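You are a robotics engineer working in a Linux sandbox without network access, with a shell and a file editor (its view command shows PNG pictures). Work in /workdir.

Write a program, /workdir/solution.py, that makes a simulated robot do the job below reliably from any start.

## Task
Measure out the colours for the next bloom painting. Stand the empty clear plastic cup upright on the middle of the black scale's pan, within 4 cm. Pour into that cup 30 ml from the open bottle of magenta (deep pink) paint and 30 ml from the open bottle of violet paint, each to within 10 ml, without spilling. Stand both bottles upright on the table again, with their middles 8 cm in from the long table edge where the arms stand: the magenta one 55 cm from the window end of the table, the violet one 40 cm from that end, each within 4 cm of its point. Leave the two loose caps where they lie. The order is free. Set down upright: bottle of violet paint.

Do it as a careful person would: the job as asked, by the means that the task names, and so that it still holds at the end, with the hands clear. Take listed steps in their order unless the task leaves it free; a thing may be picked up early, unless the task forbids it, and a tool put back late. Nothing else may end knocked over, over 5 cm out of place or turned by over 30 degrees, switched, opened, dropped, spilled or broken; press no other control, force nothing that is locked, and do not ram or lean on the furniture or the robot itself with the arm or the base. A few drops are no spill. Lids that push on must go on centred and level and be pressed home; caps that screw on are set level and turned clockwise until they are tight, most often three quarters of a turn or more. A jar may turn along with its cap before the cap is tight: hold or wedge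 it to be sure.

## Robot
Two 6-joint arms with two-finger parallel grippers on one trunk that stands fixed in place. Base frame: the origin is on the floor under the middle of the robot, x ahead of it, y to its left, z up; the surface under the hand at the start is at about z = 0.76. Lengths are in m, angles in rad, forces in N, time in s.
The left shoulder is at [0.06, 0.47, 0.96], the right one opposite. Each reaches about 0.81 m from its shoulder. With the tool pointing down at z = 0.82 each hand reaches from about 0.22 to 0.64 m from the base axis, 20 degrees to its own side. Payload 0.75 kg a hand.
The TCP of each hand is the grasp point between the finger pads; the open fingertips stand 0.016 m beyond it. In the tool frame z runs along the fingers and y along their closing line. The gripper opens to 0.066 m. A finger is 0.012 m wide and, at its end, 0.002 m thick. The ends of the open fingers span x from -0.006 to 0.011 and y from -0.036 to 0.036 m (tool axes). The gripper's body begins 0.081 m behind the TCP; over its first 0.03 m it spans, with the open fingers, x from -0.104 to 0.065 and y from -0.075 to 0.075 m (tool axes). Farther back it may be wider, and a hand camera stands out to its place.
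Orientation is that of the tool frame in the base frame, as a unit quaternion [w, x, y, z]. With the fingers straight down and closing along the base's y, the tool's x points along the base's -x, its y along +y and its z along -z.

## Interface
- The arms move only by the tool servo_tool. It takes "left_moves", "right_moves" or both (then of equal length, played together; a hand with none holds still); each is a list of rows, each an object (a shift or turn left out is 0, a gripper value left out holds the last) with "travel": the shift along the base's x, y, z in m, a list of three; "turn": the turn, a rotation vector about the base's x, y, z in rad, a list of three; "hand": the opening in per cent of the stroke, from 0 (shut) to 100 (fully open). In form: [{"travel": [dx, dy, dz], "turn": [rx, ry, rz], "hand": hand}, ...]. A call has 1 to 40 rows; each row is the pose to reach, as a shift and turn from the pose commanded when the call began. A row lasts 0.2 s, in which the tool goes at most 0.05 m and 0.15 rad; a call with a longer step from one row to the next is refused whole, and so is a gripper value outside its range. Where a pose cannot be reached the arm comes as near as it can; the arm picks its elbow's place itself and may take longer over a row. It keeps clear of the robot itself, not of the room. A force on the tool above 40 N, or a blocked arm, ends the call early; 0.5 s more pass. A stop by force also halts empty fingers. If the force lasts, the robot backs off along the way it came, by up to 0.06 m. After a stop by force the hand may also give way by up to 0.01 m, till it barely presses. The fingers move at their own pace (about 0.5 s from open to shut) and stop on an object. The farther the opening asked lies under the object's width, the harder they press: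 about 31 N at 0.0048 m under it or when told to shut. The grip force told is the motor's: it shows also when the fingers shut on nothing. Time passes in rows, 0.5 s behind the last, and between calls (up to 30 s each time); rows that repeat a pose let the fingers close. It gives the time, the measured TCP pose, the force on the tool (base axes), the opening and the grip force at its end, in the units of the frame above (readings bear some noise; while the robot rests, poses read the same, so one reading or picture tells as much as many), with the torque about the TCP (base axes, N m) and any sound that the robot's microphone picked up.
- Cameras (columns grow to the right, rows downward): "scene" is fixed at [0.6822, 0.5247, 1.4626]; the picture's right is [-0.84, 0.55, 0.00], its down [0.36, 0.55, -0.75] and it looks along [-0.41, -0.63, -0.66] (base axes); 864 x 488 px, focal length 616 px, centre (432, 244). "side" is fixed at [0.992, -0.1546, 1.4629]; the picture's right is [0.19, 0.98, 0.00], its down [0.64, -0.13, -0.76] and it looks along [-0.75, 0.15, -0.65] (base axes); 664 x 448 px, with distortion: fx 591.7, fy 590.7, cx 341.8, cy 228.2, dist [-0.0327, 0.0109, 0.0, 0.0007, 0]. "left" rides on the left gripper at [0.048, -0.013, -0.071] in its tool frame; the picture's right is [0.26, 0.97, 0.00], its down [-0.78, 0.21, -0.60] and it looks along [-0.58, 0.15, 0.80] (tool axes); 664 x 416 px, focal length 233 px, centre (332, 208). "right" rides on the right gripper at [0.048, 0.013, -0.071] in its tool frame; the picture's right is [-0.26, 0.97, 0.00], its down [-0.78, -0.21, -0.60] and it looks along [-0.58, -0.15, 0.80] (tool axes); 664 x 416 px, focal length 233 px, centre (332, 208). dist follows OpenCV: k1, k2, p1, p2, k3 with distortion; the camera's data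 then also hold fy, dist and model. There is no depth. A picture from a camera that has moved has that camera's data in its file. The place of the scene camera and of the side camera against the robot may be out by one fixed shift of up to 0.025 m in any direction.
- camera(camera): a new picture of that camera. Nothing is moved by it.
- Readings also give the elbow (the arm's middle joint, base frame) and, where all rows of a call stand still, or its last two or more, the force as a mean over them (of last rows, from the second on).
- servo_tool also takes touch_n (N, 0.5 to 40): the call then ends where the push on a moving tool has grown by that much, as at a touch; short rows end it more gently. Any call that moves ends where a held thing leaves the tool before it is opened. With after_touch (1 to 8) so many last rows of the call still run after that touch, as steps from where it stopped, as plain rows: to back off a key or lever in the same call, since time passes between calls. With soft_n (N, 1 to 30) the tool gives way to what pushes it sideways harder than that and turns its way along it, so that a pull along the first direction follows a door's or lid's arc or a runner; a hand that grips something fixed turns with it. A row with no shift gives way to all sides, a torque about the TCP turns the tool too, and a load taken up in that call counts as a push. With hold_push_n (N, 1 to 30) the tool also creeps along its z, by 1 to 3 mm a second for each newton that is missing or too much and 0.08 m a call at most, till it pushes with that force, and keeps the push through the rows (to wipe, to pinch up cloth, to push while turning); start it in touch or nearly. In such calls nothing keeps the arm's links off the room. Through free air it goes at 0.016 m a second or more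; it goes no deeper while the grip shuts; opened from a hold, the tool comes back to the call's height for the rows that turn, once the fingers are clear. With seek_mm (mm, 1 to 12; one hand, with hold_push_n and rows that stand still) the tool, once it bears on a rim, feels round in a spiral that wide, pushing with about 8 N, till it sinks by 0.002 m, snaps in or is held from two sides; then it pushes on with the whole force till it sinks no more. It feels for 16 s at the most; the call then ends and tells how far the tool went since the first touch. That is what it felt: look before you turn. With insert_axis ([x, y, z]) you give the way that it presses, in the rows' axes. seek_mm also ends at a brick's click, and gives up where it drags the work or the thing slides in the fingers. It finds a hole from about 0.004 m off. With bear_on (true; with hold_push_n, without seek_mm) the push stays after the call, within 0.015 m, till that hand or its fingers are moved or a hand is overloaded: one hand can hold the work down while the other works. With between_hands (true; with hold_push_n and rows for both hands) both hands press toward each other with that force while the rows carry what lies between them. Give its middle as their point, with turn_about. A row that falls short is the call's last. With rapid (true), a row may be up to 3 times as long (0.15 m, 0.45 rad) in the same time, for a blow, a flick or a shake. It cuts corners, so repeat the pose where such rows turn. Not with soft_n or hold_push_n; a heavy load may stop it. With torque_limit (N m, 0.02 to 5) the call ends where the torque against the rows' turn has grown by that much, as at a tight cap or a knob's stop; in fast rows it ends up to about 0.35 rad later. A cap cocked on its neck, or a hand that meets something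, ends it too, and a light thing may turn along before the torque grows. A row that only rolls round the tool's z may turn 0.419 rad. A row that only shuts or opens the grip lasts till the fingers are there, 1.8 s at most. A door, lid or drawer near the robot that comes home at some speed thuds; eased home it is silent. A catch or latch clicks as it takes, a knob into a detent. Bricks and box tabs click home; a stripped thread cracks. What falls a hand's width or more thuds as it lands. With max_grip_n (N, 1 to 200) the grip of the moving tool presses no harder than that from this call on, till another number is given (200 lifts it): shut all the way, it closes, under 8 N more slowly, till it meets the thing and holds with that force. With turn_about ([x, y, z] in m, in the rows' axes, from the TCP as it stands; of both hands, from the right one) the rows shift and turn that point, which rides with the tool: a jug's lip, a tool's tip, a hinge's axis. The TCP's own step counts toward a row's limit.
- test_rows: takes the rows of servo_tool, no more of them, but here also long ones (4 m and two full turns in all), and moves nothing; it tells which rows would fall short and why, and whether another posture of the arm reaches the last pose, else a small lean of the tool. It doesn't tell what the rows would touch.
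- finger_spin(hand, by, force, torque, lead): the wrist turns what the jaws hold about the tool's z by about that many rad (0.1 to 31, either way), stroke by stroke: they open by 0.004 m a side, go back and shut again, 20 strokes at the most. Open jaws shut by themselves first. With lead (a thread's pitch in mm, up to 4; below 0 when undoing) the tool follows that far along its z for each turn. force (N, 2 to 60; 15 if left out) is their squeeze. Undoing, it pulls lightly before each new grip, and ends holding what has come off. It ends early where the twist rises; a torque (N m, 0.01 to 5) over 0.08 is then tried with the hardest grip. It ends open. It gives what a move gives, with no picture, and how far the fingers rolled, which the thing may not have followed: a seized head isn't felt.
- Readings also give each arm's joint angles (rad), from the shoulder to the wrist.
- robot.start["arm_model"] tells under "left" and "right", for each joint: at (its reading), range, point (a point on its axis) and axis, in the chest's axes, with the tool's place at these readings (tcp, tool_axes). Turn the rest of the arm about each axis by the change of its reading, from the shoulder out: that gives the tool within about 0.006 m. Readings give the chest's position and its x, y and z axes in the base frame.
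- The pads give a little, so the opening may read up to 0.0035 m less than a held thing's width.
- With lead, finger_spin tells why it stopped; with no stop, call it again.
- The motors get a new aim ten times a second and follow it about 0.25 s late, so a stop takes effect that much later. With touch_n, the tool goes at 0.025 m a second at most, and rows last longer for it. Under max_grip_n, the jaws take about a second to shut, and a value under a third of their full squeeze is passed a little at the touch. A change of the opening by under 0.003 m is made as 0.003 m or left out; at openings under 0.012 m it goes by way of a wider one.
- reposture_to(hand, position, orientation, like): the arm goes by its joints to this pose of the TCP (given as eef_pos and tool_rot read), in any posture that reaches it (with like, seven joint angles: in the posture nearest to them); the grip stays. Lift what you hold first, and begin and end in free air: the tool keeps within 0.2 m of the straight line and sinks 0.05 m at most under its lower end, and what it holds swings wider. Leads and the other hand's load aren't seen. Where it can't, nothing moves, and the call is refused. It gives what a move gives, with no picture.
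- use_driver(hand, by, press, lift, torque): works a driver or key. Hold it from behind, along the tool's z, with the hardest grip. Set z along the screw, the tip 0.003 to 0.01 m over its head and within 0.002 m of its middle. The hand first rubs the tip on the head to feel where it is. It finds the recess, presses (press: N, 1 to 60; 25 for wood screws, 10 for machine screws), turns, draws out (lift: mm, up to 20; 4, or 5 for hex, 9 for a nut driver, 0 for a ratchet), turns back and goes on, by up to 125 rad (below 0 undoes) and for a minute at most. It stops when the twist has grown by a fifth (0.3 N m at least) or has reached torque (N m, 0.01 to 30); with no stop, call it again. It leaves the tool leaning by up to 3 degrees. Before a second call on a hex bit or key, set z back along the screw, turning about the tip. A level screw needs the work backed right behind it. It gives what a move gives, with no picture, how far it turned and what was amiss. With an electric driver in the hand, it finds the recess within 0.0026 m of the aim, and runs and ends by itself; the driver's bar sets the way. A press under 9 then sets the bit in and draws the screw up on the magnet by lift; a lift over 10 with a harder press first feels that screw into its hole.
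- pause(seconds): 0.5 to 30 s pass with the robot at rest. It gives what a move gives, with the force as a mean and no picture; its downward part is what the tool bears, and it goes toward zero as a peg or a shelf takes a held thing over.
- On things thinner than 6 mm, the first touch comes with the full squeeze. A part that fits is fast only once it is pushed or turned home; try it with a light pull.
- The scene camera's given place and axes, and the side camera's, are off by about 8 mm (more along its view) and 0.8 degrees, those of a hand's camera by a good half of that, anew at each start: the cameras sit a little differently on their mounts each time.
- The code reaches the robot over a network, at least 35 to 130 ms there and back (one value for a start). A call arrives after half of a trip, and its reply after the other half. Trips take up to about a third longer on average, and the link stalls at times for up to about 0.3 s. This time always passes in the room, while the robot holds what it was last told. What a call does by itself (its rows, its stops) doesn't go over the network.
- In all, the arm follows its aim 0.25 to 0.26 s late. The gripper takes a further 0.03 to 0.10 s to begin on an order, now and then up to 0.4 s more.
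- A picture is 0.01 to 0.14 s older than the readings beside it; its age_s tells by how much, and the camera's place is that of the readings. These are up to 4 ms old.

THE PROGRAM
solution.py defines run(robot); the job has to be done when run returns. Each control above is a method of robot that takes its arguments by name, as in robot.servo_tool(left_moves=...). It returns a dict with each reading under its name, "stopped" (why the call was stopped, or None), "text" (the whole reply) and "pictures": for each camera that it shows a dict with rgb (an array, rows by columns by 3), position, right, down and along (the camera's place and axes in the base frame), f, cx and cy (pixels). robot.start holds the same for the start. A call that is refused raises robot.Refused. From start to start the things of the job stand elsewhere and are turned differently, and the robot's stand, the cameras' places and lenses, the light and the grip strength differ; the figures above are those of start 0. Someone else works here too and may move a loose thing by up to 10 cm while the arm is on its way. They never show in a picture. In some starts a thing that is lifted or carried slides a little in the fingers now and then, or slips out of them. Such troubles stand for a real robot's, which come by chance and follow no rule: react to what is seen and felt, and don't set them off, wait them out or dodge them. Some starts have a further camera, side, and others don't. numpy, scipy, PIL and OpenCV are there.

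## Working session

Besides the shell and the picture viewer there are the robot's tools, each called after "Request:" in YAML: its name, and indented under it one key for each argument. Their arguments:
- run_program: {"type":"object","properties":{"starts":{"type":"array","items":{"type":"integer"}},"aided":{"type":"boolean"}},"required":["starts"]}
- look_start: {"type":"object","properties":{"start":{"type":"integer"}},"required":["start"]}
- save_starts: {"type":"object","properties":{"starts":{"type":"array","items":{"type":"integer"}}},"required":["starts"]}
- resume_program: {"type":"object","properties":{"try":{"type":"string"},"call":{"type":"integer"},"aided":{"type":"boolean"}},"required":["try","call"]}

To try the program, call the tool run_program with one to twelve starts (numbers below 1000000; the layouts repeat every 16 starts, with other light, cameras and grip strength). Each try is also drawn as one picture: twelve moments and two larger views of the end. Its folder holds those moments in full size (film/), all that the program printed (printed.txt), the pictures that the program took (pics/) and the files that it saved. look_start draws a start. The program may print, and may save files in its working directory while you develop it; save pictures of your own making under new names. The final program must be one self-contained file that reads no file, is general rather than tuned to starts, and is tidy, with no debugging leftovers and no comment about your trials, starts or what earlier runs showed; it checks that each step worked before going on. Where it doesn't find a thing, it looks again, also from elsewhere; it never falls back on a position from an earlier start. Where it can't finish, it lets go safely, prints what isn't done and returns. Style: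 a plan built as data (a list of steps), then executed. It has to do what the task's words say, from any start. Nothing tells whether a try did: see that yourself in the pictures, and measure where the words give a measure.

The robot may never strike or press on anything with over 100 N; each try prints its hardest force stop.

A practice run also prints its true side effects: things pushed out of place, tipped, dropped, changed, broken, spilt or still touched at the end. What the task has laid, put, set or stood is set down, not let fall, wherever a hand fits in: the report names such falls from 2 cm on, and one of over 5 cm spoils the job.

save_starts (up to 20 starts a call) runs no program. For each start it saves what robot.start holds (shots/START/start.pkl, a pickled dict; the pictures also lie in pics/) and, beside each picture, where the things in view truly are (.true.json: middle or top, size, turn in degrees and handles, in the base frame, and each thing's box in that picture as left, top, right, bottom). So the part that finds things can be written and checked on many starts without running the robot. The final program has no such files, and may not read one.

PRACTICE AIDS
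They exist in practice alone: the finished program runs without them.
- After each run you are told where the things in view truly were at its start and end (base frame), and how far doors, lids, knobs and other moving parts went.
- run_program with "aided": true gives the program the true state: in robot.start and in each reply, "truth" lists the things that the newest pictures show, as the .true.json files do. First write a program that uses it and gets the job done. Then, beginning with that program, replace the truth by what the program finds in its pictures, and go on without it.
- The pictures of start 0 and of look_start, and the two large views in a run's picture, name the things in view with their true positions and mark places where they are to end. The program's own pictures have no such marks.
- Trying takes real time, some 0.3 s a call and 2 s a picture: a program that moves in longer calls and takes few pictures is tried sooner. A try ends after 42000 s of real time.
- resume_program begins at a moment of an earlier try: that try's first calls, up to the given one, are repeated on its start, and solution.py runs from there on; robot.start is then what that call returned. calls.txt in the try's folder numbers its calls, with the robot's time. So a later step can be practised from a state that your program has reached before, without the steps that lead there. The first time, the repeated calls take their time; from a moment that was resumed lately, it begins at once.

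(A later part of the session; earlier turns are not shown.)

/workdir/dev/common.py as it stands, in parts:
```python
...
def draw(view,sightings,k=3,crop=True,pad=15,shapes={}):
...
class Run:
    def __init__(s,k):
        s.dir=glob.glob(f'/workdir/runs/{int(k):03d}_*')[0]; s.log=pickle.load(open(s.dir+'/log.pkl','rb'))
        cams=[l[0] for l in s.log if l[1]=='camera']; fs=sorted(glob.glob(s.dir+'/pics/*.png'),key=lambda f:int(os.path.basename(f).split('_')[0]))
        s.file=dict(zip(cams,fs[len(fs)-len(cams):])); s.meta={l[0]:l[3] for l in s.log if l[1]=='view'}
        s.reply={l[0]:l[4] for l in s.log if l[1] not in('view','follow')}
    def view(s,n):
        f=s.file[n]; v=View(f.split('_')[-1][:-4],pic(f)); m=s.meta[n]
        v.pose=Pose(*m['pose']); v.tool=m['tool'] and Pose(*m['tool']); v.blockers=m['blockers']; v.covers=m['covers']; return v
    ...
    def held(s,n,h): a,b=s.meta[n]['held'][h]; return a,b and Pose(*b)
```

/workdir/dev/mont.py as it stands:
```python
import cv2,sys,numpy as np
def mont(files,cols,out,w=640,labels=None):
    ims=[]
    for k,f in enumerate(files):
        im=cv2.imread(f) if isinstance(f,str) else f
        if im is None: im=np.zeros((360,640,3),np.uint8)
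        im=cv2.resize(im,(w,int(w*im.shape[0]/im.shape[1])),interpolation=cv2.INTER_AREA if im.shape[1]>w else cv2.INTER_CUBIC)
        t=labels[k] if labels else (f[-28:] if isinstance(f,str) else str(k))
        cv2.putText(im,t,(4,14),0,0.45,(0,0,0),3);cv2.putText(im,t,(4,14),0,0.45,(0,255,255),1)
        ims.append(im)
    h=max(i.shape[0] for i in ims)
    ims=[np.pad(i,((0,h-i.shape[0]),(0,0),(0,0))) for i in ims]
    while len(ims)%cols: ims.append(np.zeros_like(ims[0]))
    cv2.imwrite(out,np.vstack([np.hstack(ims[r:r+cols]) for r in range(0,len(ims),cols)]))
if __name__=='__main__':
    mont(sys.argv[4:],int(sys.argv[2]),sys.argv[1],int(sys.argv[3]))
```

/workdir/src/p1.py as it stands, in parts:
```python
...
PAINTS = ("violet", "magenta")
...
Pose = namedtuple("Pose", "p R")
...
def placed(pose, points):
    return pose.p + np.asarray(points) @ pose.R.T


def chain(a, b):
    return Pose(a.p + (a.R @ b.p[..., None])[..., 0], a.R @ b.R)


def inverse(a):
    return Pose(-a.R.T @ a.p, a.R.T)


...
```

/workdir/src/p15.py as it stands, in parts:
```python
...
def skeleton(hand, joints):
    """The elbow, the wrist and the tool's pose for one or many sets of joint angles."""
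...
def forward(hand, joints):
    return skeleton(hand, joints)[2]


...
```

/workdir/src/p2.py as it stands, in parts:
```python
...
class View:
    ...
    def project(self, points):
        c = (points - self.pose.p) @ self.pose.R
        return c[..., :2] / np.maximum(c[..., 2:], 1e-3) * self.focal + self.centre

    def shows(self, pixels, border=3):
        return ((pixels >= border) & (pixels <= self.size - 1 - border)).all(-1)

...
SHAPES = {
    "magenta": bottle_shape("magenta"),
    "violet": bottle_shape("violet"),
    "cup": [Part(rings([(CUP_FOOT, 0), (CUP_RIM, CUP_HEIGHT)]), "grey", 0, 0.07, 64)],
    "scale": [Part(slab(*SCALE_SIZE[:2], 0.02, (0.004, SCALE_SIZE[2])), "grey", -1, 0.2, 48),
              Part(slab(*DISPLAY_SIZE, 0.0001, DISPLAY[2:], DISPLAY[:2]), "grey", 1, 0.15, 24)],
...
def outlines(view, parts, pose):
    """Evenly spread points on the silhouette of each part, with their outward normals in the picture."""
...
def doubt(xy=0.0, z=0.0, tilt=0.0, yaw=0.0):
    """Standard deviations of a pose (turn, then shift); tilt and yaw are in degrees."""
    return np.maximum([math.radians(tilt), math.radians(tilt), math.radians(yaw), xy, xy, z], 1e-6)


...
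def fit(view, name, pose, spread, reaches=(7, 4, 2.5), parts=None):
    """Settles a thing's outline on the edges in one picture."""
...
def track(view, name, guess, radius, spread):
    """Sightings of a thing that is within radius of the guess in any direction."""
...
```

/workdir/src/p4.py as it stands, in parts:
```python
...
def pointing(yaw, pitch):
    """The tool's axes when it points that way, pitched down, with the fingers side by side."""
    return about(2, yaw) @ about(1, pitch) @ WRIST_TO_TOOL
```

Request:
run_program:
  starts: [1,2,3,4,5,6]
  aided: true

```text
start 1: the program ran to its end; ended at 149 s after 204 calls; force stops 0; side effects: none; picture: runs/009_start1/film.png
truly, at the start (base frame, m): mixing cup middle [0.371, 0.276, 0.796], turned -84.0 degrees; paint scale pan top [0.428, 0.109, 0.778], turned -90.0 degrees; bottle of magenta paint middle [0.42, 0.384, 0.834], turned -99.0 degrees; front of the table top [0.39, -0.17, 0.76], turned -90.0 degrees; bottle of violet paint middle [0.446, -0.071, 0.834], turned -151.0 degrees; lid middle [0.35, 0.4, 0.769], turned -90.0 degrees; paint scale tare button middle [0.324, 0.054, 0.779], slid to -0.0 (shut 0.0, open 0.002); paint scale middle [0.41, 0.109, 0.769], turned -90.0 degrees; lid middle [0.35, -0.35, 0.769], turned -90.0 degrees; spirit level middle [0.535, -0.271, 0.786], turned -90.0 degrees
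truly, at the end (base frame, m): mixing cup middle [0.426, 0.113, 0.814], turned -84.0 degrees; paint scale pan top [0.428, 0.109, 0.778], turned -90.0 degrees; bottle of magenta paint middle [0.42, 0.384, 0.834], turned -99.0 degrees; front of the table top [0.39, -0.17, 0.76], turned -90.0 degrees; bottle of violet paint middle [0.343, -0.232, 0.834], turned -125.0 degrees; lid middle [0.35, 0.4, 0.769], turned -90.0 degrees; paint scale middle [0.41, 0.109, 0.769], turned -90.0 degrees; lid middle [0.35, -0.35, 0.769], turned -90.0 degrees; paint scale tare button middle [0.324, 0.054, 0.779], slid to -0.0 (shut 0.0, open 0.002); spirit level middle [0.535, -0.271, 0.786], turned -90.0 degrees; paint tray middle [0.775, 0.55, 0.811], turned to 0.0 degrees (shut 0.0, open 360.0); turntable middle [0.772, 0.549, 0.779], turned -90.0 degrees
truly, parts that move: paint scale tare button slides from 0 (shut) to 2 (open) mm: -0 at the start, -0 to -0 on the way, -0 at the end; dial turns from 0 (shut) to 355 (open) degrees: 0 at the start, 0 to 0 on the way, 0 at the end; medium pump slides from 0 (shut) to 13 (open) mm: -0 at the start, -0 to -0 on the way, -0 at the end; paint tray turns from 0 (shut) to 360 (open) degrees: 0 at the start, 0 to 0 on the way, 0 at the end
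t45/45 
  #67 reach miss [-1 -1 -3] 0.3
  #68 hand right violet None open 0.0494
  #71 loc scale err[0 1 0] t0/0; cup err[ 0 -2 -1] t0/0; violet err[ 0 -1  1] t61/61 
   tilt 61.0 7 0.95 75.3
   tilt 63.0 7 0.95 76.9
   tilt 65.0 7 0.95 77.7
   tilt 67.0 7 0.95 78.6
   tilt 69.0 7 0.95 79.4
   tilt 71.0 7 0.95 80.3
   tilt 73.0 7 0.95 81.1
   tilt 75.0 7 0.95 82.0
   tilt 77.0 7 0.95 82.8
   tilt 79.0 7 0.95 83.6
   tilt 81.0 7 0.95 84.5
   tilt 83.0 7 0.95 85.3
   tilt 85.0 7 0.95 86.2
   tilt 87.0 7 0.95 87.0
   tilt 89.0 7 0.95 87.8
   tilt 91.0 9 0.96 88.7
   stalled [9, 9, 10, 10, 11, 11, 12, 12, 13, 13, 13, 14, 14, 15, 15, 15, 16, 16, 17, 17, 17, 18, 18, 18, 19, 19, 19, 20, 20, 20, 20, 21, 21, 21, 22, 22, 22, 22, 22]
   tilt 92.3 92.5
   stalled [22, 25, 25, 26, 26, 26, 26, 27, 27, 27, 27]
   tilt 93.7 94.0
   flow [27, 31, 31, 32, 32, 32, 33, 33, 34]
   back 95.6 [38, 37, 37, 37, 37]
   poured {'violet': 30, 'magenta': 0.0}
#170 t=102 place violet
  #173 hand right violet None open 0.0481
  #176 loc scale err[2 0 0] t0/0; violet err[-1 -5 -1] t6/6 
  #177 reach miss [-1  2  0] 0.4
  #178 hand right violet None open 0.0481
  #181 loc scale err[2 0 0] t0/0; violet err[-1 -5 -2] t1/0 
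  #188 touched 0.028 ([0.76, 0.908], 0)
#190 t=125 pick magenta
  #198 hand left magenta (array([ 64, -16, 135]), array([-0.91, -0.06, -0.4 ]), 'magenta err[-21 -24 -13] t4/0') open 0.066
  #200 reach miss [1 2 4] 0.7
  #201 hand left magenta (array([61,  3, 77]), array([-0.91, -0.  , -0.42]), 'magenta err[-16 -22  -8] t5/0') open 0.066
  #202 reach miss [-3 -2 -2] 0.8
  #203 hand left magenta None open 0.066
Traceback (most recent call last):
  File "solution.py", line 1339, in run
    _run(_Robot(robot))
    ~~~~^^^^^^^^^^^^^^^
  File "solution.py", line 1287, in run
    getattr(job, action)(name)
    ~~~~~~~~~~~~~~~~~~~~^^^^^^
  File "solution.py", line 1323, in g
    r = f(*a, **k)
  File "solution.py", line 1056, in pick
    raise Trouble(f"the {name} is not where it was")
<run_path>.Trouble: the magenta is not where it was
Traceback (most recent call last):
  File "solution.py", line 1339, in run
    _run(_Robot(robot))
    ~~~~^^^^^^^^^^^^^^^
  File "solution.py", line 1287, in run
    getattr(job, action)(name)
    ~~~~~~~~~~~~~~~~~~~~^^^^^^
  File "solution.py", line 1323, in g
    r = f(*a, **k)
  File "solution.py", line 1056, in pick
    raise Trouble(f"the {name} is not where it was")
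<run_path>.Trouble: the magenta is not where it was

end #204 t=149 cpu=15

start 2: the program ran to its end; ended at 58 s after 55 calls; force stops 0; side effects: mixing cup is still touched; mixing cup does not stay where it was left; picture: runs/009_start2/film.png
truly, at the start (base frame, m): mixing cup middle [0.438, 0.222, 0.796], turned -170.0 degrees; paint scale pan top [0.407, 0.07, 0.778], turned -90.0 degrees; bottle of magenta paint middle [0.263, 0.259, 0.834], turned 25.0 degrees; front of the table top [0.34, -0.17, 0.76], turned -90.0 degrees; bottle of violet paint middle [0.432, -0.181, 0.834], turned -27.0 degrees; paint scale tare button middle [0.303, 0.015, 0.779], slid to -0.0 (shut 0.0, open 0.002); paint scale middle [0.389, 0.07, 0.769], turned -90.0 degrees; lid middle [0.3, 0.4, 0.769], turned -90.0 degrees; lid middle [0.3, -0.35, 0.769], turned -90.0 degrees
truly, at the end (base frame, m): mixing cup middle [0.412, 0.087, 0.835], turned 173.0 degrees; paint scale pan top [0.407, 0.07, 0.778], turned -90.0 degrees; bottle of magenta paint middle [0.263, 0.259, 0.834], turned 25.0 degrees; front of the table top [0.34, -0.17, 0.76], turned -90.0 degrees; bottle of violet paint middle [0.432, -0.181, 0.834], turned -27.0 degrees; paint scale middle [0.389, 0.07, 0.769], turned -90.0 degrees; paint scale tare button middle [0.303, 0.015, 0.779], slid to -0.0 (shut 0.0, open 0.002); lid middle [0.3, 0.4, 0.769], turned -90.0 degrees; sponge middle [0.61, -0.21, 0.776]; lid middle [0.3, -0.35, 0.769], turned -90.0 degrees; spirit level middle [0.514, -0.31, 0.786], turned -90.0 degrees; dial middle [0.73, -0.18, 0.808], turned to 0.0 degrees (shut 0.0, open 355.0); timer middle [0.73, -0.18, 0.777], turned -90.0 degrees; paper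 towel middle [0.827, 0.054, 0.76], its own corners [[0.677, 0.183, 0.761], [0.699, -0.096, 0.76], [0.977, -0.074, 0.76], [0.955, 0.204, 0.761]], 100% lying open
truly, parts that move: paint scale tare button slides from 0 (shut) to 2 (open) mm: -0 at the start, -0 to -0 on the way, -0 at the end; dial turns from 0 (shut) to 355 (open) degrees: 0 at the start, 0 to 0 on the way, 0 at the end
 err[ 6  5 -9] t2/0') open 0.04
  #17 reach miss [-2 -2  0] 0.3
  #18 hand left cup (array([ -1,  28, 116]), array([-0.  ,  0.14, -0.99]), 'cup err[ 7  4 -8] t2/0') open 0.04
  #19 reach miss [0 3 0] 0.4
  #20 hand left cup (array([-2, 20, 51]), array([-0.01,  0.14, -0.99]), 'cup err[4 2 0] t2/0') open 0.04
  #21 reach miss [-3 -4  0] 0.9
  #22 hand left cup (array([-1, 30, 67]), array([ 0.01,  0.13, -0.99]), 'cup err[ 7  2 -7] t2/0') open 0.04
  #23 reach miss [2 4 0] 0.2
  #24 hand left cup (array([-1, 19, 58]), array([-0.01,  0.14, -0.99]), 'cup err[ 6  2 -7] t2/0') open 0.04
  #26 hand left cup (array([ 1, 24, 51]), array([-0.  ,  0.17, -0.99]), 'cup err[5 2 0] t2/0') open 0.0035
  #28 hand left cup (array([-3, 35, 58]), array([ 0.01,  0.09, -1.  ]), 'cup err[14  5 -5] t4/3') open 0.0026
#28 t=35 place cup
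  #30 hand left cup (array([-5, 47, 67]), array([ 0.03,  0.05, -1.  ]), 'cup err[ 27   8 -14] t3/4') open 0.0026
  #33 loc scale err[2 5 0] t0/0; cup err[3 5 2] t5/4 
  #34 reach miss [ 0 -1  0] 0.6
  #35 hand left cup (array([-5, 48, 68]), array([ 0.01,  0.1 , -0.99]), 'cup err[ 30   9 -11] t5/3') open 0.0026
  #38 loc scale err[2 5 0] t0/0; cup err[ -5 -14 -61] t1/3 
  #40 reach miss [-2 -3  2] 0.3
Traceback (most recent call last):
  File "solution.py", line 1339, in run
    _run(_Robot(robot))
    ~~~~^^^^^^^^^^^^^^^
  File "solution.py", line 1287, in run
    getattr(job, action)(name)
    ~~~~~~~~~~~~~~~~~~~~^^^^^^
  File "solution.py", line 1323, in g
    r = f(*a, **k)
  File "solution.py", line 1110, in place
    arm.touch_down(now.p[2] - goal.p[2])
    ~~~~~~~~~~~~~~^^^^^^^^^^^^^^^^^^^^^^
  File "solution.py", line 1323, in g
    r = f(*a, **k)
  File "solution.py", line 819, in touch_down
    raise Trouble(f"the {self.load} found nothing to stand on")
<run_path>.Trouble: the cup found nothing to stand on
Traceback (most recent call last):
  File "solution.py", line 1339, in run
    _run(_Robot(robot))
    ~~~~^^^^^^^^^^^^^^^
  File "solution.py", line 1287, in run
    getattr(job, action)(name)
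    ~~~~~~~~~~~~~~~~~~~~^^^^^^
  File "solution.py", line 1323, in g
    r = f(*a, **k)
  File "solution.py", line 1110, in place
    arm.touch_down(now.p[2] - goal.p[2])
    ~~~~~~~~~~~~~~^^^^^^^^^^^^^^^^^^^^^^
  File "solution.py", line 1323, in g
    r = f(*a, **k)
  File "solution.py", line 819, in touch_down
    raise Trouble(f"the {self.load} found nothing to stand on")
<run_path>.Trouble: the cup found nothing to stand on

end #55 t=58 cpu=9

start 3: the program ran to its end; ended at 222 s after 356 calls; force stops 0; side effects: none; picture: runs/009_start3/film.png
truly, at the start (base frame, m): mixing cup middle [0.416, 0.318, 0.796], turned 83.0 degrees; paint scale pan top [0.428, 0.103, 0.778], turned -90.0 degrees; bottle of magenta paint middle [0.296, 0.318, 0.834], turned -73.0 degrees; front of the table top [0.39, -0.17, 0.76], turned -90.0 degrees; bottle of violet paint middle [0.415, -0.127, 0.834], turned 161.0 degrees; paint scale tare button middle [0.324, 0.048, 0.779], slid to -0.0 (shut 0.0, open 0.002); paint scale middle [0.41, 0.103, 0.769], turned -90.0 degrees; lid middle [0.35, 0.4, 0.769], turned -90.0 degrees; lid middle [0.35, -0.35, 0.769], turned -90.0 degrees
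truly, at the end (base frame, m): mixing cup middle [0.43, 0.11, 0.814], turned 49.0 degrees; paint scale pan top [0.428, 0.103, 0.778], turned -90.0 degrees; bottle of magenta paint middle [0.338, -0.092, 0.834], turned -87.0 degrees; front of the table top [0.39, -0.17, 0.76], turned -90.0 degrees; bottle of violet paint middle [0.337, -0.23, 0.834], turned -168.0 degrees; lid middle [0.35, -0.35, 0.769], turned -90.0 degrees; paint scale tare button middle [0.324, 0.048, 0.779], slid to -0.0 (shut 0.0, open 0.002); paint scale middle [0.41, 0.103, 0.769], turned -90.0 degrees; lid middle [0.35, 0.4, 0.769], turned -90.0 degrees; spirit level middle [0.535, -0.277, 0.786], turned -90.0 degrees
truly, parts that move: paint scale tare button slides from 0 (shut) to 2 (open) mm: -0 at the start, -0 to -0 on the way, -0 at the end; paint tray turns from 0 (shut) to 360 (open) degrees: 0 at the start, 0 to 0 on the way, 0 at the end; dial turns from 0 (shut) to 355 (open) degrees: 0 at the start, 0 to 0 on the way, 0 at the end; medium pump slides from 0 (shut) to 13 (open) mm: -0 at the start, -0 to -0 on the way, -0 at the end
2, 135]), array([-0.9 , -0.03, -0.44]), 'magenta err[-6 -8  1] t0/0') open 0.0656
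  #195 reach miss [-1 -1 -1] 0.4
  #196 hand left magenta (array([62,  3, 72]), array([-0.91,  0.  , -0.41]), 'magenta err[-5 -7  3] t2/0') open 0.0656
  #197 reach miss [1 0 0] 0.4
  #198 hand left magenta (array([59,  1, 30]), array([-0.9 ,  0.  , -0.44]), 'magenta err[-2 -7  6] t2/0') open 0.0656
  #200 hand left magenta (array([56,  4, 33]), array([-0.89, -0.02, -0.45]), 'magenta err[-1 -9  8] t1/0') open 0.0488
  #202 hand left magenta (array([57,  5, 33]), array([-0.89, -0.02, -0.46]), 'magenta err[-1 -8  5] t2/0') open 0.0488
#202 t=155 pour magenta
  #205 loc scale err[-1  5  0] t0/0; cup err[ 0  4 -1] t0/0 
  #209 loc scale err[-2  5  0] t0/0; cup err[0 4 0] t0/0 
  #210 hand left magenta None open 0.0488
  #212 hand left magenta None open 0.0483
  #215 loc scale err[-2  6  0] t0/0; cup err[-1  5  0] t0/0; magenta err[ 0  4 -1] t42/42 
  #216 reach miss [ 0  0 -3] 0.5
  #217 hand left magenta None open 0.0483
  #220 loc scale err[-3  6  0] t0/0; cup err[-3  6  0] t0/0; magenta err[-2  4 -2] t62/62 
   tilt 61.5 37 0.96 168.1
   tilt 63.5 37 0.96 169.6
   tilt 65.5 37 0.96 170.4
   tilt 67.5 37 0.96 171.2
   tilt 69.5 37 0.96 172.0
   tilt 71.5 37 0.96 172.9
   tilt 73.5 37 0.96 173.8
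   tilt 75.5 37 0.96 174.6
   tilt 77.5 37 0.96 175.4
   tilt 79.5 37 0.96 176.2
   tilt 81.5 37 0.96 177.0
   tilt 83.5 37 0.96 177.9
   tilt 85.5 37 0.97 178.7
   tilt 87.5 37 0.96 179.5
   tilt 89.5 39 0.97 180.3
   stalled [39, 39, 39, 39, 40, 41, 41, 42, 42, 42, 43, 43, 43, 44, 44, 44, 45, 45, 45, 45, 46, 46, 46, 47, 47, 47, 47, 48, 48, 48, 48]
   tilt 90.9 183.3
   stalled [48, 51, 51, 52, 52, 53, 53, 54, 54, 54, 55, 55, 56, 56, 56, 57, 57, 57, 58, 58, 58, 59, 59, 59, 59, 60, 60, 60, 61, 61, 61, 62, 62, 62, 62, 63, 63, 63, 63]
   tilt 92.2 186.8
   flow [63, 66]
   back 187.9 [69, 69, 69, 69, 69]
   poured {'violet': 30, 'magenta': 31}
#330 t=194 place magenta
  #333 hand left magenta (array([57,  8, 32]), array([-0.89, -0.05, -0.46]), 'magenta err[ -1 -10   4] t1/3') open 0.0479
  #336 loc scale err[-2  5  0] t0/0; magenta err[-7  2  0] t1/3 
  #337 reach miss [1 0 3] 0.4
  #338 hand left magenta None open 0.0479
  #341 loc scale err[-2  5  0] t0/0; magenta err[-4  0  0] t1/2 
  #347 touched 0.033 ([0.76, 0.909], 1)
#349 t=215 survey None
  #356 loc scale err[-1  4  0] t0/0; magenta err[-2  0  0] t0/0; violet err[-3 -2  0] t0/0; cup err[ 0  5 -1] t0/0 
Done.
end #356 t=222 cpu=20

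start 4: the program ran to its end; ended at 173 s after 176 calls; force stops 0; side effects: none; picture: runs/009_start4/film.png
truly, at the start (base frame, m): mixing cup middle [0.438, 0.212, 0.796], turned 96.0 degrees; paint scale pan top [0.333, 0.07, 0.778], turned -90.0 degrees; bottle of magenta paint middle [0.352, 0.333, 0.834], turned -67.0 degrees; front of the table top [0.34, -0.17, 0.76], turned -90.0 degrees; bottle of violet paint middle [0.367, -0.23, 0.834], turned 59.0 degrees; paint scale middle [0.315, 0.07, 0.769], turned -90.0 degrees; paint scale tare button middle [0.229, 0.015, 0.779], slid to -0.0 (shut 0.0, open 0.002); lid middle [0.3, 0.4, 0.769], turned -90.0 degrees; lid middle [0.3, -0.35, 0.769], turned -90.0 degrees; spirit level middle [0.44, -0.31, 0.786], turned -90.0 degrees
truly, at the end (base frame, m): mixing cup middle [0.33, 0.068, 0.814], turned 78.0 degrees; paint scale pan top [0.333, 0.07, 0.778], turned -90.0 degrees; bottle of magenta paint middle [0.352, 0.333, 0.834], turned -67.0 degrees; front of the table top [0.34, -0.17, 0.76], turned -90.0 degrees; bottle of violet paint middle [0.293, -0.228, 0.834], turned 67.0 degrees; lid middle [0.3, -0.35, 0.769], turned -90.0 degrees; paint scale middle [0.315, 0.07, 0.769], turned -90.0 degrees; spirit level middle [0.44, -0.31, 0.786], turned -90.0 degrees; paint tray middle [0.725, 0.55, 0.811], turned to 0.0 degrees (shut 0.0, open 360.0); paint scale tare button middle [0.229, 0.015, 0.779], slid to -0.0 (shut 0.0, open 0.002); cream grip mat middle [0.748, 0.52, 0.762], turned -80.0 degrees; wet bloom painting middle [0.772, 0.527, 0.836], turned -115.0 degrees
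truly, parts that move: paint scale tare button slides from 0 (shut) to 2 (open) mm: -0 at the start, -0 to -0 on the way, -0 at the end; paint tray turns from 0 (shut) to 360 (open) degrees: 0 at the start, 0 to 0 on the way, 0 at the end; medium pump slides from 0 (shut) to 13 (open) mm: -0 at the start, -0 to -0 on the way, -0 at the end; dial turns from 0 (shut) to 355 (open) degrees: 0 at the start, 0 to 0 on the way, 0 at the end; blower switch slides from 0 (shut) to 14 (open) mm: 0 at the start, 0 to 0 on the way, 0 at the end; gas knob of the torch turns from 0 (shut) to 90 (open) degrees: 0 at the start, 0 to 0 on the way, 0 at the end
0.9 ,  0.01, -0.44]), 'violet err[4 1 1] t63/62') open 0.0484
  #84 loc scale err[2 3 0] t0/0; cup err[5 3 0] t0/0; violet err[-2  5  3] t63/62 
  #86 reach miss [-3  2  3] 0.3
  #87 hand right violet (array([63, -1, 28]), array([-0.9 ,  0.01, -0.44]), 'violet err[4 0 1] t62/61') open 0.0484
  #90 loc scale err[2 4 0] t0/0; cup err[3 4 0] t0/0; violet err[-2  4  3] t62/61 
   tilt 62.1 7 0.94 96.6
   tilt 64.1 7 0.94 98.3
   tilt 66.1 7 0.94 99.3
   tilt 68.1 7 0.94 100.2
   tilt 70.1 7 0.94 101.1
   tilt 72.1 7 0.94 102.0
   tilt 74.1 7 0.94 102.9
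   tilt 76.1 7 0.94 103.8
   tilt 78.1 7 0.94 104.7
   tilt 80.1 7 0.94 105.6
   tilt 82.1 7 0.94 106.5
   tilt 84.1 7 0.94 107.4
   tilt 86.1 7 0.94 108.3
   tilt 88.1 7 0.94 109.2
   tilt 90.1 7 0.94 110.0
   tilt 92.1 7 0.94 110.9
   tilt 94.1 21 0.91 111.8
   flow [21, 23, 25, 26, 27, 28, 30, 31, 32, 33, 34]
   back 113.9 [39, 39, 39, 39, 39]
   poured {'violet': 32, 'magenta': 0.0}
#143 t=121 place violet
  #147 hand right violet None open 0.0484
  #150 loc scale err[-4  6  0] t0/0; violet err[-3  1  1] t2/2 
  #151 reach miss [2 1 0] 0.4
  #152 hand right violet None open 0.0484
  #155 loc scale err[-5  6  0] t0/0; violet err[-4  1 -2] t1/1 
  #162 touched 0.027 ([0.76, 0.908], 0)
#164 t=150 pick magenta
  #171 hand left magenta (array([ 43,  11, 141]), array([-0.84, -0.04, -0.55]), 'magenta err[-10  -5  -3] t2/0') open 0.066
  #172 reach miss [-3 -1 -3] 1.2
  #173 hand left magenta (array([56,  5, 76]), array([-0.85, -0.01, -0.53]), 'magenta err[-8 -4  0] t4/0') open 0.066
  #174 reach miss [0 0 0] 0.2
  #175 hand left magenta None open 0.066
Traceback (most recent call last):
  File "solution.py", line 1339, in run
    _run(_Robot(robot))
    ~~~~^^^^^^^^^^^^^^^
  File "solution.py", line 1287, in run
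    getattr(job, action)(name)
    ~~~~~~~~~~~~~~~~~~~~^^^^^^
  File "solution.py", line 1323, in g
    r = f(*a, **k)
  File "solution.py", line 1056, in pick
    raise Trouble(f"the {name} is not where it was")
<run_path>.Trouble: the magenta is not where it was
Traceback (most recent call last):
  File "solution.py", line 1339, in run
    _run(_Robot(robot))
    ~~~~^^^^^^^^^^^^^^^
  File "solution.py", line 1287, in run
    getattr(job, action)(name)
    ~~~~~~~~~~~~~~~~~~~~^^^^^^
  File "solution.py", line 1323, in g
    r = f(*a, **k)
  File "solution.py", line 1056, in pick
    raise Trouble(f"the {name} is not where it was")
<run_path>.Trouble: the magenta is not where it was

end #176 t=173 cpu=15

start 5: the program ran to its end; ended at 22 s after 15 calls; force stops 0; side effects: none; picture: runs/009_start5/film.png
truly, at the start (base frame, m): mixing cup middle [0.502, 0.252, 0.796], turned -78.0 degrees; paint scale pan top [0.466, 0.07, 0.778], turned -90.0 degrees; bottle of magenta paint middle [0.285, 0.171, 0.834], turned 112.0 degrees; front of the table top [0.39, -0.17, 0.76], turned -90.0 degrees; bottle of violet paint middle [0.425, -0.163, 0.834], turned 55.0 degrees; paint scale middle [0.448, 0.07, 0.769], turned -90.0 degrees; paint scale tare button middle [0.362, 0.015, 0.779], slid to -0.0 (shut 0.0, open 0.002); lid middle [0.35, 0.4, 0.769], turned -90.0 degrees; lid middle [0.35, -0.35, 0.769], turned -90.0 degrees
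truly, at the end (base frame, m): mixing cup middle [0.434, 0.238, 0.796], turned -77.0 degrees; paint scale pan top [0.466, 0.07, 0.778], turned -90.0 degrees; bottle of magenta paint middle [0.285, 0.171, 0.834], turned 112.0 degrees; front of the table top [0.39, -0.17, 0.76], turned -90.0 degrees; bottle of violet paint middle [0.425, -0.163, 0.834], turned 55.0 degrees; paint scale middle [0.448, 0.07, 0.769], turned -90.0 degrees; lid middle [0.35, 0.4, 0.769], turned -90.0 degrees; paint scale tare button middle [0.362, 0.015, 0.779], slid to -0.0 (shut 0.0, open 0.002); lid middle [0.35, -0.35, 0.769], turned -90.0 degrees; spirit level middle [0.573, -0.31, 0.786], turned -90.0 degrees
truly, parts that move: paint scale tare button slides from 0 (shut) to 2 (open) mm: -0 at the start, -0 to -0 on the way, -0 at the end; paint tray turns from 0 (shut) to 360 (open) degrees: 0 at the start, 0 to 0 on the way, 0 at the end
#0 t=0 survey None
  #9 loc scale err[-3  3  0] t0/0; magenta err[-4  3  0] t0/0; violet err[-2 -2  0] t0/0; cup err[-2  5  0] t0/0 
  corner (array([ 0.254, -0.64 ,  0.76 ]), 0.2)
#9 t=6 pick cup
  #11 hand left cup (array([ -7,  29, 165]), array([-0.02,  0.09, -1.  ]), 'cup err[  4   6 -10] t2/0') open 0.0401
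  #13 reach miss [-1  0 -2] 0.1
  #14 hand left cup None open 0.0401
Traceback (most recent call last):
  File "solution.py", line 1339, in run
    _run(_Robot(robot))
    ~~~~^^^^^^^^^^^^^^^
  File "solution.py", line 1287, in run
    getattr(job, action)(name)
    ~~~~~~~~~~~~~~~~~~~~^^^^^^
  File "solution.py", line 1323, in g
    r = f(*a, **k)
  File "solution.py", line 1056, in pick
    raise Trouble(f"the {name} is not where it was")
<run_path>.Trouble: the cup is not where it was
Traceback (most recent call last):
  File "solution.py", line 1339, in run
    _run(_Robot(robot))
    ~~~~^^^^^^^^^^^^^^^
  File "solution.py", line 1287, in run
    getattr(job, action)(name)
    ~~~~~~~~~~~~~~~~~~~~^^^^^^
  File "solution.py", line 1323, in g
    r = f(*a, **k)
  File "solution.py", line 1056, in pick
    raise Trouble(f"the {name} is not where it was")
<run_path>.Trouble: the cup is not where it was

end #15 t=22 cpu=7

start 6: the program ran to its end; ended at 248 s after 365 calls; force stops 0; side effects: none; picture: runs/009_start6/film.png
truly, at the start (base frame, m): mixing cup middle [0.411, 0.298, 0.796], turned -91.0 degrees; paint scale pan top [0.428, 0.101, 0.778], turned -90.0 degrees; bottle of magenta paint middle [0.302, 0.279, 0.834], turned -96.0 degrees; front of the table top [0.39, -0.17, 0.76], turned -90.0 degrees; bottle of violet paint middle [0.468, -0.217, 0.834], turned -86.0 degrees; paint scale tare button middle [0.324, 0.046, 0.779], slid to -0.0 (shut 0.0, open 0.002); paint scale middle [0.41, 0.101, 0.769], turned -90.0 degrees; lid middle [0.35, 0.4, 0.769], turned -90.0 degrees; lid middle [0.35, -0.35, 0.769], turned -90.0 degrees
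truly, at the end (base frame, m): mixing cup middle [0.423, 0.098, 0.814], turned -113.0 degrees; paint scale pan top [0.428, 0.101, 0.778], turned -90.0 degrees; bottle of magenta paint middle [0.332, -0.093, 0.834], turned -113.0 degrees; front of the table top [0.39, -0.17, 0.76], turned -90.0 degrees; bottle of violet paint middle [0.333, -0.23, 0.834], turned -59.0 degrees; lid middle [0.35, -0.35, 0.769], turned -90.0 degrees; paint scale tare button middle [0.324, 0.046, 0.779], slid to -0.0 (shut 0.0, open 0.002); paint scale middle [0.41, 0.101, 0.769], turned -90.0 degrees; lid middle [0.35, 0.4, 0.769], turned -90.0 degrees; spirit level middle [0.535, -0.279, 0.786], turned -90.0 degrees
truly, parts that move: paint scale tare button slides from 0 (shut) to 2 (open) mm: -0 at the start, -0 to -0 on the way, -0 at the end; paint tray turns from 0 (shut) to 360 (open) degrees: 0 at the start, 0 to 0 on the way, 0 at the end; medium pump slides from 0 (shut) to 13 (open) mm: -0 at the start, -0 to -0 on the way, -0 at the end; dial turns from 0 (shut) to 355 (open) degrees: 0 at the start, 0 to 0 on the way, 0 at the end; blower switch slides from 0 (shut) to 14 (open) mm: 0 at the start, 0 to 0 on the way, 0 at the end
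[-2  0 -1] 0.5
  #223 hand left magenta (array([66,  3, 75]), array([-0.89,  0.  , -0.45]), 'magenta err[-15 -12  15] t4/0') open 0.0659
  #224 reach miss [ 1 -1  0] 0.2
  #225 hand left magenta (array([65,  2, 30]), array([-0.89, -0.  , -0.45]), 'magenta err[-12  -9  13] t5/0') open 0.0659
  #227 hand left magenta None open 0.048
  #229 hand left magenta (array([67,  1, 28]), array([-0.9 ,  0.  , -0.44]), 'magenta err[-18  -8  10] t4/1') open 0.048
#229 t=179 pour magenta
  #232 loc scale err[-2 -6  0] t0/0; cup err[-2 -6 -1] t0/0 
  #236 loc scale err[-2 -6  0] t0/0; cup err[-1 -6 -1] t0/0 
  #237 hand left magenta None open 0.048
  #239 hand left magenta None open 0.048
  #242 loc scale err[-2 -6  0] t0/0; cup err[-2 -7  0] t0/0; magenta err[ 0 -6 -3] t48/47 
  #243 reach miss [ 1  1 -4] 0.5
  #244 hand left magenta (array([66,  1, 28]), array([-0.9 ,  0.  , -0.44]), 'magenta err[-24  -4   8] t57/60') open 0.048
  #247 loc scale err[-3 -6  0] t0/0; cup err[-2 -7  0] t0/0; magenta err[ 0 -5 -1] t59/60 
  #249 reach miss [ 0  0 -2] 0.3
  #250 hand left magenta (array([65,  2, 30]), array([-0.89, -0.  , -0.45]), 'magenta err[-25  -5   8] t59/62') open 0.048
  #253 loc scale err[-3 -6  0] t0/0; cup err[-1 -6 -1] t0/0; magenta err[-1 -5  0] t62/62 
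   tilt 61.6 35 0.96 194.9
   tilt 63.6 35 0.96 196.6
   tilt 65.6 35 0.96 197.6
   tilt 67.6 35 0.96 198.7
   tilt 69.6 35 0.95 199.6
   tilt 71.6 35 0.95 200.5
   tilt 73.6 35 0.95 201.4
   tilt 75.6 35 0.95 202.3
   tilt 77.6 35 0.95 203.3
   tilt 79.6 35 0.95 204.2
   tilt 81.6 35 0.95 205.1
   tilt 83.6 35 0.95 206.0
   tilt 85.6 37 0.96 206.9
   stalled [37, 38, 39, 40, 40, 41, 42, 42, 43, 43, 44, 44, 45, 45, 46, 47, 47, 48, 48, 49, 49, 49, 50, 50, 50, 51, 51, 52, 52, 52, 53, 53, 53, 54, 54, 54, 55, 55, 55, 56, 56, 56, 56, 57, 57, 57, 57]
   tilt 86.9 213.3
   flow [57, 60, 61, 61, 62]
   back 214.8 [65, 65, 65, 65, 65]
   poured {'violet': 28, 'magenta': 29}
#339 t=221 place magenta
  #342 hand left magenta (array([67,  1, 29]), array([-0.89,  0.  , -0.45]), 'magenta err[-23  -3   1] t0/4') open 0.048
  #345 loc scale err[-2 -6  0] t0/0; magenta err[ 0 -9  2] t4/4 
  #346 reach miss [-1  0  2] 0.4
  #347 hand left magenta None open 0.048
  #350 loc scale err[-2 -6  0] t0/0; magenta err[-1 -8  2] t0/0 
  #356 touched 0.03 ([0.76, 0.908], 0)
#358 t=241 survey None
  #365 loc scale err[-2 -6  0] t0/0; magenta err[-1 -8  0] t0/0; violet err[  0 -10   0] t0/0; cup err[-1 -5  0] t0/0 
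Done.
end #365 t=248 cpu=21
```

```bash
cd /workdir; export OMP_NUM_THREADS=1 OPENBLAS_NUM_THREADS=1; sed -i "s|glob.glob(f'/workdir/runs/{int(k):03d}_\*')\[0\]|glob.glob('/workdir/runs/%03d_start%s'%(int(k.split(':')[0]),k.split(':')[1]))[0]|" dev/common.py
cat > dev/t12.py <<'E'
exec(open('/workdir/dev/common.py').read())
ims=[];lab=[]
for key,n,name in [('9:1',203,'magenta'),('9:4',175,'magenta'),('9:1',68,'violet'),('9:3',212,'magenta'),('9:6',227,'magenta'),('9:4',147,'violet'),('9:2',28,'cup'),('9:2',30,'cup'),('9:2',35,'cup')]:
    r=Run(key); v=r.view(n); load,g=r.held(n,v.name)
    if g is None or load!=name: g=Pose(np.array([.063,0,.031]),inverse(Pose(np.zeros(3),pointing(0,math.radians(26 if key!='9:4' else 34)))).R)
    f=track(v,name,chain(v.tool,g),.02,doubt(.02,.02,5))
    s=f[0] if f else fit(v,name,chain(v.tool,g),doubt(.01,.01,3))
    vis=sum(v.shows(v.project(placed(s.pose,o.points))).sum() for o in outlines(v,SHAPES[name],s.pose))
    im=draw(v,[s],2,False)
    for c in v.covers: cv2.polylines(im,[(c*2).astype(np.int32)],True,(255,255,0),1)
    ims.append(im); lab.append(f'{key} {n} {s.score:.2f} vis {vis} m {len(s.points)} {(chain(inverse(v.tool),s.pose).p*1e3).round()}')
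mont(ims,3,'/workdir/dev/m1.png',640,lab)
E
python3 dev/t12.py
```

```text
(no output)
```

View /workdir/dev/m1.png

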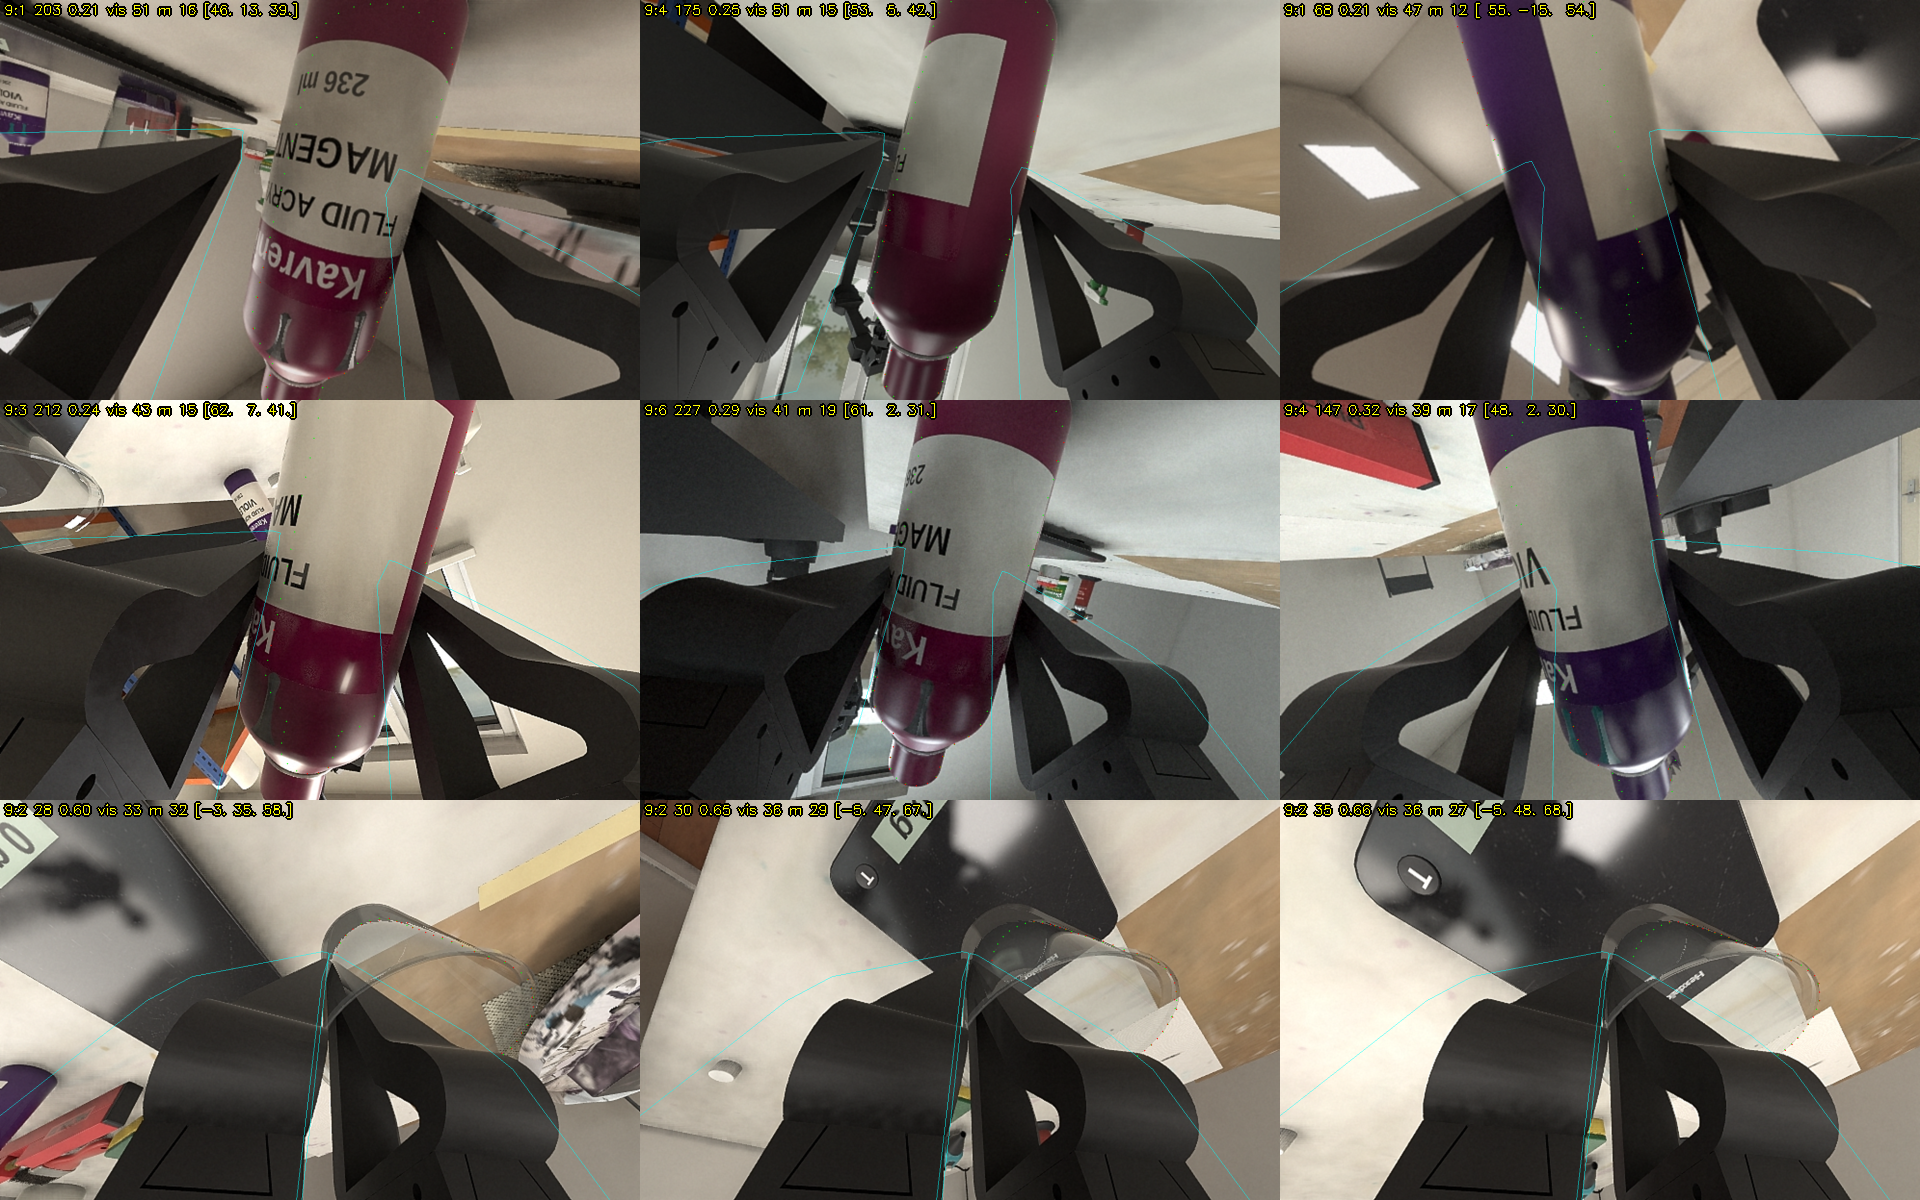

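```bash
cd /workdir; export OMP_NUM_THREADS=1 OPENBLAS_NUM_THREADS=1; cat > dev/an4.py <<'E'
exec(open('/workdir/dev/common.py').read())
rows=[]
for d in sorted(glob.glob('/workdir/runs/0*/log.pkl')):
    if int(d.split('/')[-2][:3])<8: continue
    for l in pickle.load(open(d,'rb')):
        if l[1]=='follow': rows.append((d.split('/')[-2],)+l[2:])
def levers(h,q,pt):
    # dz/dq of a point
    out=[]
    for k in range(6):
        e=np.eye(6)[k]*1e-4; out.append((pt(h,q+e)-pt(h,q-e))/2e-4)
    return np.array(out)
P=[lambda h,q:skeleton(h,q)[0][2],lambda h,q:skeleton(h,q)[1][2],lambda h,q:forward(h,q).p[2],lambda h,q:placed(forward(h,q),[-.05,0,0])[2]-forward(h,q).p[2]]
X=[];Y=[];L=[];E=[];R=[]
for run,h,load,goal,order,q,lead,sag in rows:
    lv=[levers(h,q,p) for p in P]; X.append(np.array(lv+[lv[2]*(load in PAINTS),lead,np.ones(6)])); Y.append(q-order); L.append(lead); E.append(q-goal); R.append(run+h)
X,Y,L,E,R=map(np.array,(X,Y,L,E,R)); print(len(Y),'current miss mrad',(E.std(0)*1e3).round(1))
for k in range(6):
    m=np.abs(L[:,k])>.99; A=X[m,:,k]; c=np.linalg.solve(A.T@A+1e-4*np.eye(7),A.T@Y[m,k]); r=Y[m,k]-A@c
    print(k,m.sum(),(c*1e3).round(1),'res',(r.std()*1e3).round(1),'raw',(Y[m,k].std()*1e3).round(1))
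    if k in(1,2,4):
      for u in sorted(set(R)):
        mm=R[m]==u
        if mm.sum()>12: B=np.c_[A[mm,5],np.ones(mm.sum())]; cc=np.linalg.lstsq(B,r[mm],rcond=None)[0]; print('     ',u,mm.sum(),(cc*1e3).round(1),((r[mm]-B@cc).std()*1e3).round(1))
E
python3 dev/an4.py
```

```text
274 current miss mrad [ 7.3  8.2  8.7 21.1  5.9 23.4]
0 268 [ 0.   0.   0.   0.   0.  -1.8 -1.8] res 4.5 raw 4.9
1 260 [-94.5  63.8 -33.4 191.1 -13.3 -21.4  11.5] res 5.8 raw 23.1
      008_start0left 28 [-1.5  0.6] 5.8
      008_start0right 21 [-0.8  1.3] 5.8
      009_start1left 20 [ 1.4 -0.6] 4.5
      009_start1right 18 [-0.4  1.6] 5.9
      009_start2left 15 [-1.3 -3.8] 3.9
      009_start3left 28 [ 0.6 -0.1] 5.1
      009_start3right 23 [-0.5  1.4] 7.5
      009_start4left 19 [ 1.1 -0.1] 6.0
      009_start4right 22 [-0.3 -1.1] 3.8
      009_start6left 33 [-0.7  0.2] 5.1
      009_start6right 24 [ 1.6 -0.7] 6.7
2 259 [   0.   -24.    19.5 -186.9  -24.1   -7.9   -0.3] res 7.2 raw 11.4
      008_start0left 29 [-0.1  2.6] 7.9
      008_start0right 22 [-0.7 -1.2] 3.4
      009_start1left 18 [ 0.6 -0.8] 6.6
      009_start1right 16 [ 0.5 -4.7] 7.4
      009_start2left 15 [0.3 6.4] 7.3
      009_start3left 28 [0.  2.6] 7.5
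      009_start3right 25 [-0.2 -0.4] 5.4
      009_start4left 17 [0.3 0.7] 6.6
      009_start4right 22 [-0.2  0. ] 4.6
      009_start6left 34 [0.8 0.4] 7.6
      009_start6right 25 [-2.6 -3.2] 4.9
3 261 [   0.     0.  -279.3  317.    -6.7   -6.6   15.2] res 17.3 raw 23.0
4 263 [  0.    0.  -27.1  37.3 -16.7  -3.5   0.9] res 4.8 raw 6.5
      008_start0left 30 [-0.  -1.9] 3.6
      008_start0right 22 [0.2 1.5] 3.7
      009_start1left 20 [ 0.9 -3.1] 5.5
      009_start1right 18 [ 0.6 -0.2] 3.8
      009_start2left 15 [ 1.4 -0.5] 5.3
      009_start3left 29 [-2.  -1.8] 5.2
      009_start3right 24 [-0.4  0.3] 4.1
      009_start4left 19 [ 0.9 -0.2] 4.9
      009_start4right 21 [ 0.6 -0. ] 3.2
      009_start6left 33 [-0.6  1.5] 5.1
      009_start6right 23 [-0.1  1.6] 3.4
5 262 [  0.    0.    0.  -65.2   0.   -0.4  -7.2] res 22.8 raw 22.8
```

```bash
cd /workdir; export OMP_NUM_THREADS=1 OPENBLAS_NUM_THREADS=1; python3 - <<'E'
s=open('dev/an4.py').read()
s=s.replace("""    for l in pickle.load(open(d,'rb')):
        if l[1]=='follow': rows""","""    synced=set()
    for l in pickle.load(open(d,'rb')):
        if l[1]=='reposture_to': synced.add(l[3]['hand'])
        if l[1]=='follow' and l[2] in synced and abs(l[4][4])>.4: rows""").replace("if k in(1,2,4):","if 0:")
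s+="""
for k in range(6):
    print(k,[(int(a),int(b),int(c)) for a,b,c in zip(L[:24,k],Y[:24,k]*1e3,X[:24,2,k]*1e2)])
"""
open('dev/an4.py','w').write(s)
E
python3 dev/an4.py
```

```text
141 current miss mrad [ 6.7 10.3  5.1 13.4  4.7 11.9]
0 137 [ 0.   0.   0.   0.   0.  -2.6  1. ] res 2.4 raw 3.5
1 129 [-77.9  -6.6  -4.8  -2.   -6.9 -20.    4.5] res 3.9 raw 20.3
2 132 [  0.  -29.3   0.4  -8.6  -4.6  -7.4  -2.8] res 3.7 raw 8.7
3 130 [  0.    0.  -23.5 -33.1 -18.5  -3.1  -1.2] res 4.6 raw 5.6
4 132 [  0.    0.  -29.2 116.  -12.5  -3.7   2.5] res 3.2 raw 5.6
5 134 [ 0.   0.   0.   8.6  0.  -2.7  0.5] res 4.4 raw 5.2
0 [(-1, 8, 0), (1, -3, 0), (-1, -3, 0), (1, 0, 0), (-1, 6, 0), (-1, 3, 0), (1, -1, 0), (1, -2, 0), (0, 4, 0), (1, 0, 0), (1, -1, 0), (-1, 6, 0), (1, -4, 0), (1, 1, 0), (-1, 1, 0), (1, -3, 0), (-1, 4, 0), (-1, 7, 0), (1, -2, 0), (1, -4, 0), (1, 0, 0), (-1, 3, 0), (1, -4, 0), (1, -3, 0)]
1 [(1, 0, -29), (1, 0, -35), (0, 35, -35), (1, 2, -39), (0, 32, -39), (-1, 39, -39), (1, 11, -68), (1, 14, -68), (-1, 61, -68), (-1, 64, -68), (-1, 61, -68), (-1, 34, -32), (1, 3, -32), (1, 0, -32), (-1, 34, -22), (-1, 30, -34), (-1, 37, -47), (1, -2, -17), (1, 0, -23), (1, 2, -28), (-1, 34, -28), (1, 6, -46), (1, 10, -55), (0, 47, -56)]
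2 [(1, -3, -18), (-1, 8, -21), (0, -6, -21), (-1, 8, -22), (-1, 5, -22), (-1, 10, -32), (-1, 17, -42), (1, -5, -41), (-1, 16, -41), (-1, 13, -41), (-1, 9, -42), (1, -6, -26), (1, -4, -18), (-1, 10, -17), (1, -9, -12), (-1, 14, -30), (1, -3, -44), (1, -8, -7), (-1, 5, -9), (-1, 6, -11), (-1, 12, -24), (-1, 6, -30), (-1, 16, -33), (1, -5, -34)]
3 [(-1, 11, 3), (1, -8, 2), (1, -7, 2), (1, 3, 2), (-1, -2, 2), (-1, 2, 5), (-1, -1, 10), (1, -10, 9), (-1, -11, 9), (1, -8, 9), (-1, -6, 9), (-1, -2, 8), (1, -4, 4), (1, 0, 3), (-1, 0, 4), (1, -3, 0), (-1, -3, 9), (-1, -2, 4), (1, -10, 2), (1, -6, 1), (-1, 1, 7), (1, -9, 12), (-1, -6, 12), (1, -14, 10)]
4 [(-1, 10, -17), (1, 4, -17), (-1, 3, -17), (1, 0, -17), (1, 10, -17), (1, 0, -15), (1, 1, -6), (0, 2, -9), (-1, 15, -9), (-1, 11, -9), (1, 4, -6), (-1, 11, -14), (-1, 6, -16), (-1, 12, -17), (-1, 3, -17), (1, -3, 0), (-1, 6, -10), (-1, 7, -17), (1, 1, -17), (1, -3, -17), (1, 0, -14), (-1, 8, 0), (-1, 4, -10), (1, 0, -13)]
5 [(-1, -5, 0), (-1, 3, 0), (-1, 0, 0), (-1, 2, 0), (0, 4, 0), (1, -4, 0), (1, 0, 0), (-1, 6, 0), (1, 3, 0), (-1, 2, 0), (1, 1, 0), (1, 0, 0), (-1, -3, 0), (-1, 0, 0), (1, -6, 0), (1, -4, 0), (-1, 1, 0), (1, 5, 0), (-1, 13, 0), (-1, 0, 0), (1, -5, 0), (1, -3, 0), (-1, 1, 0), (-1, 6, 0)]
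```

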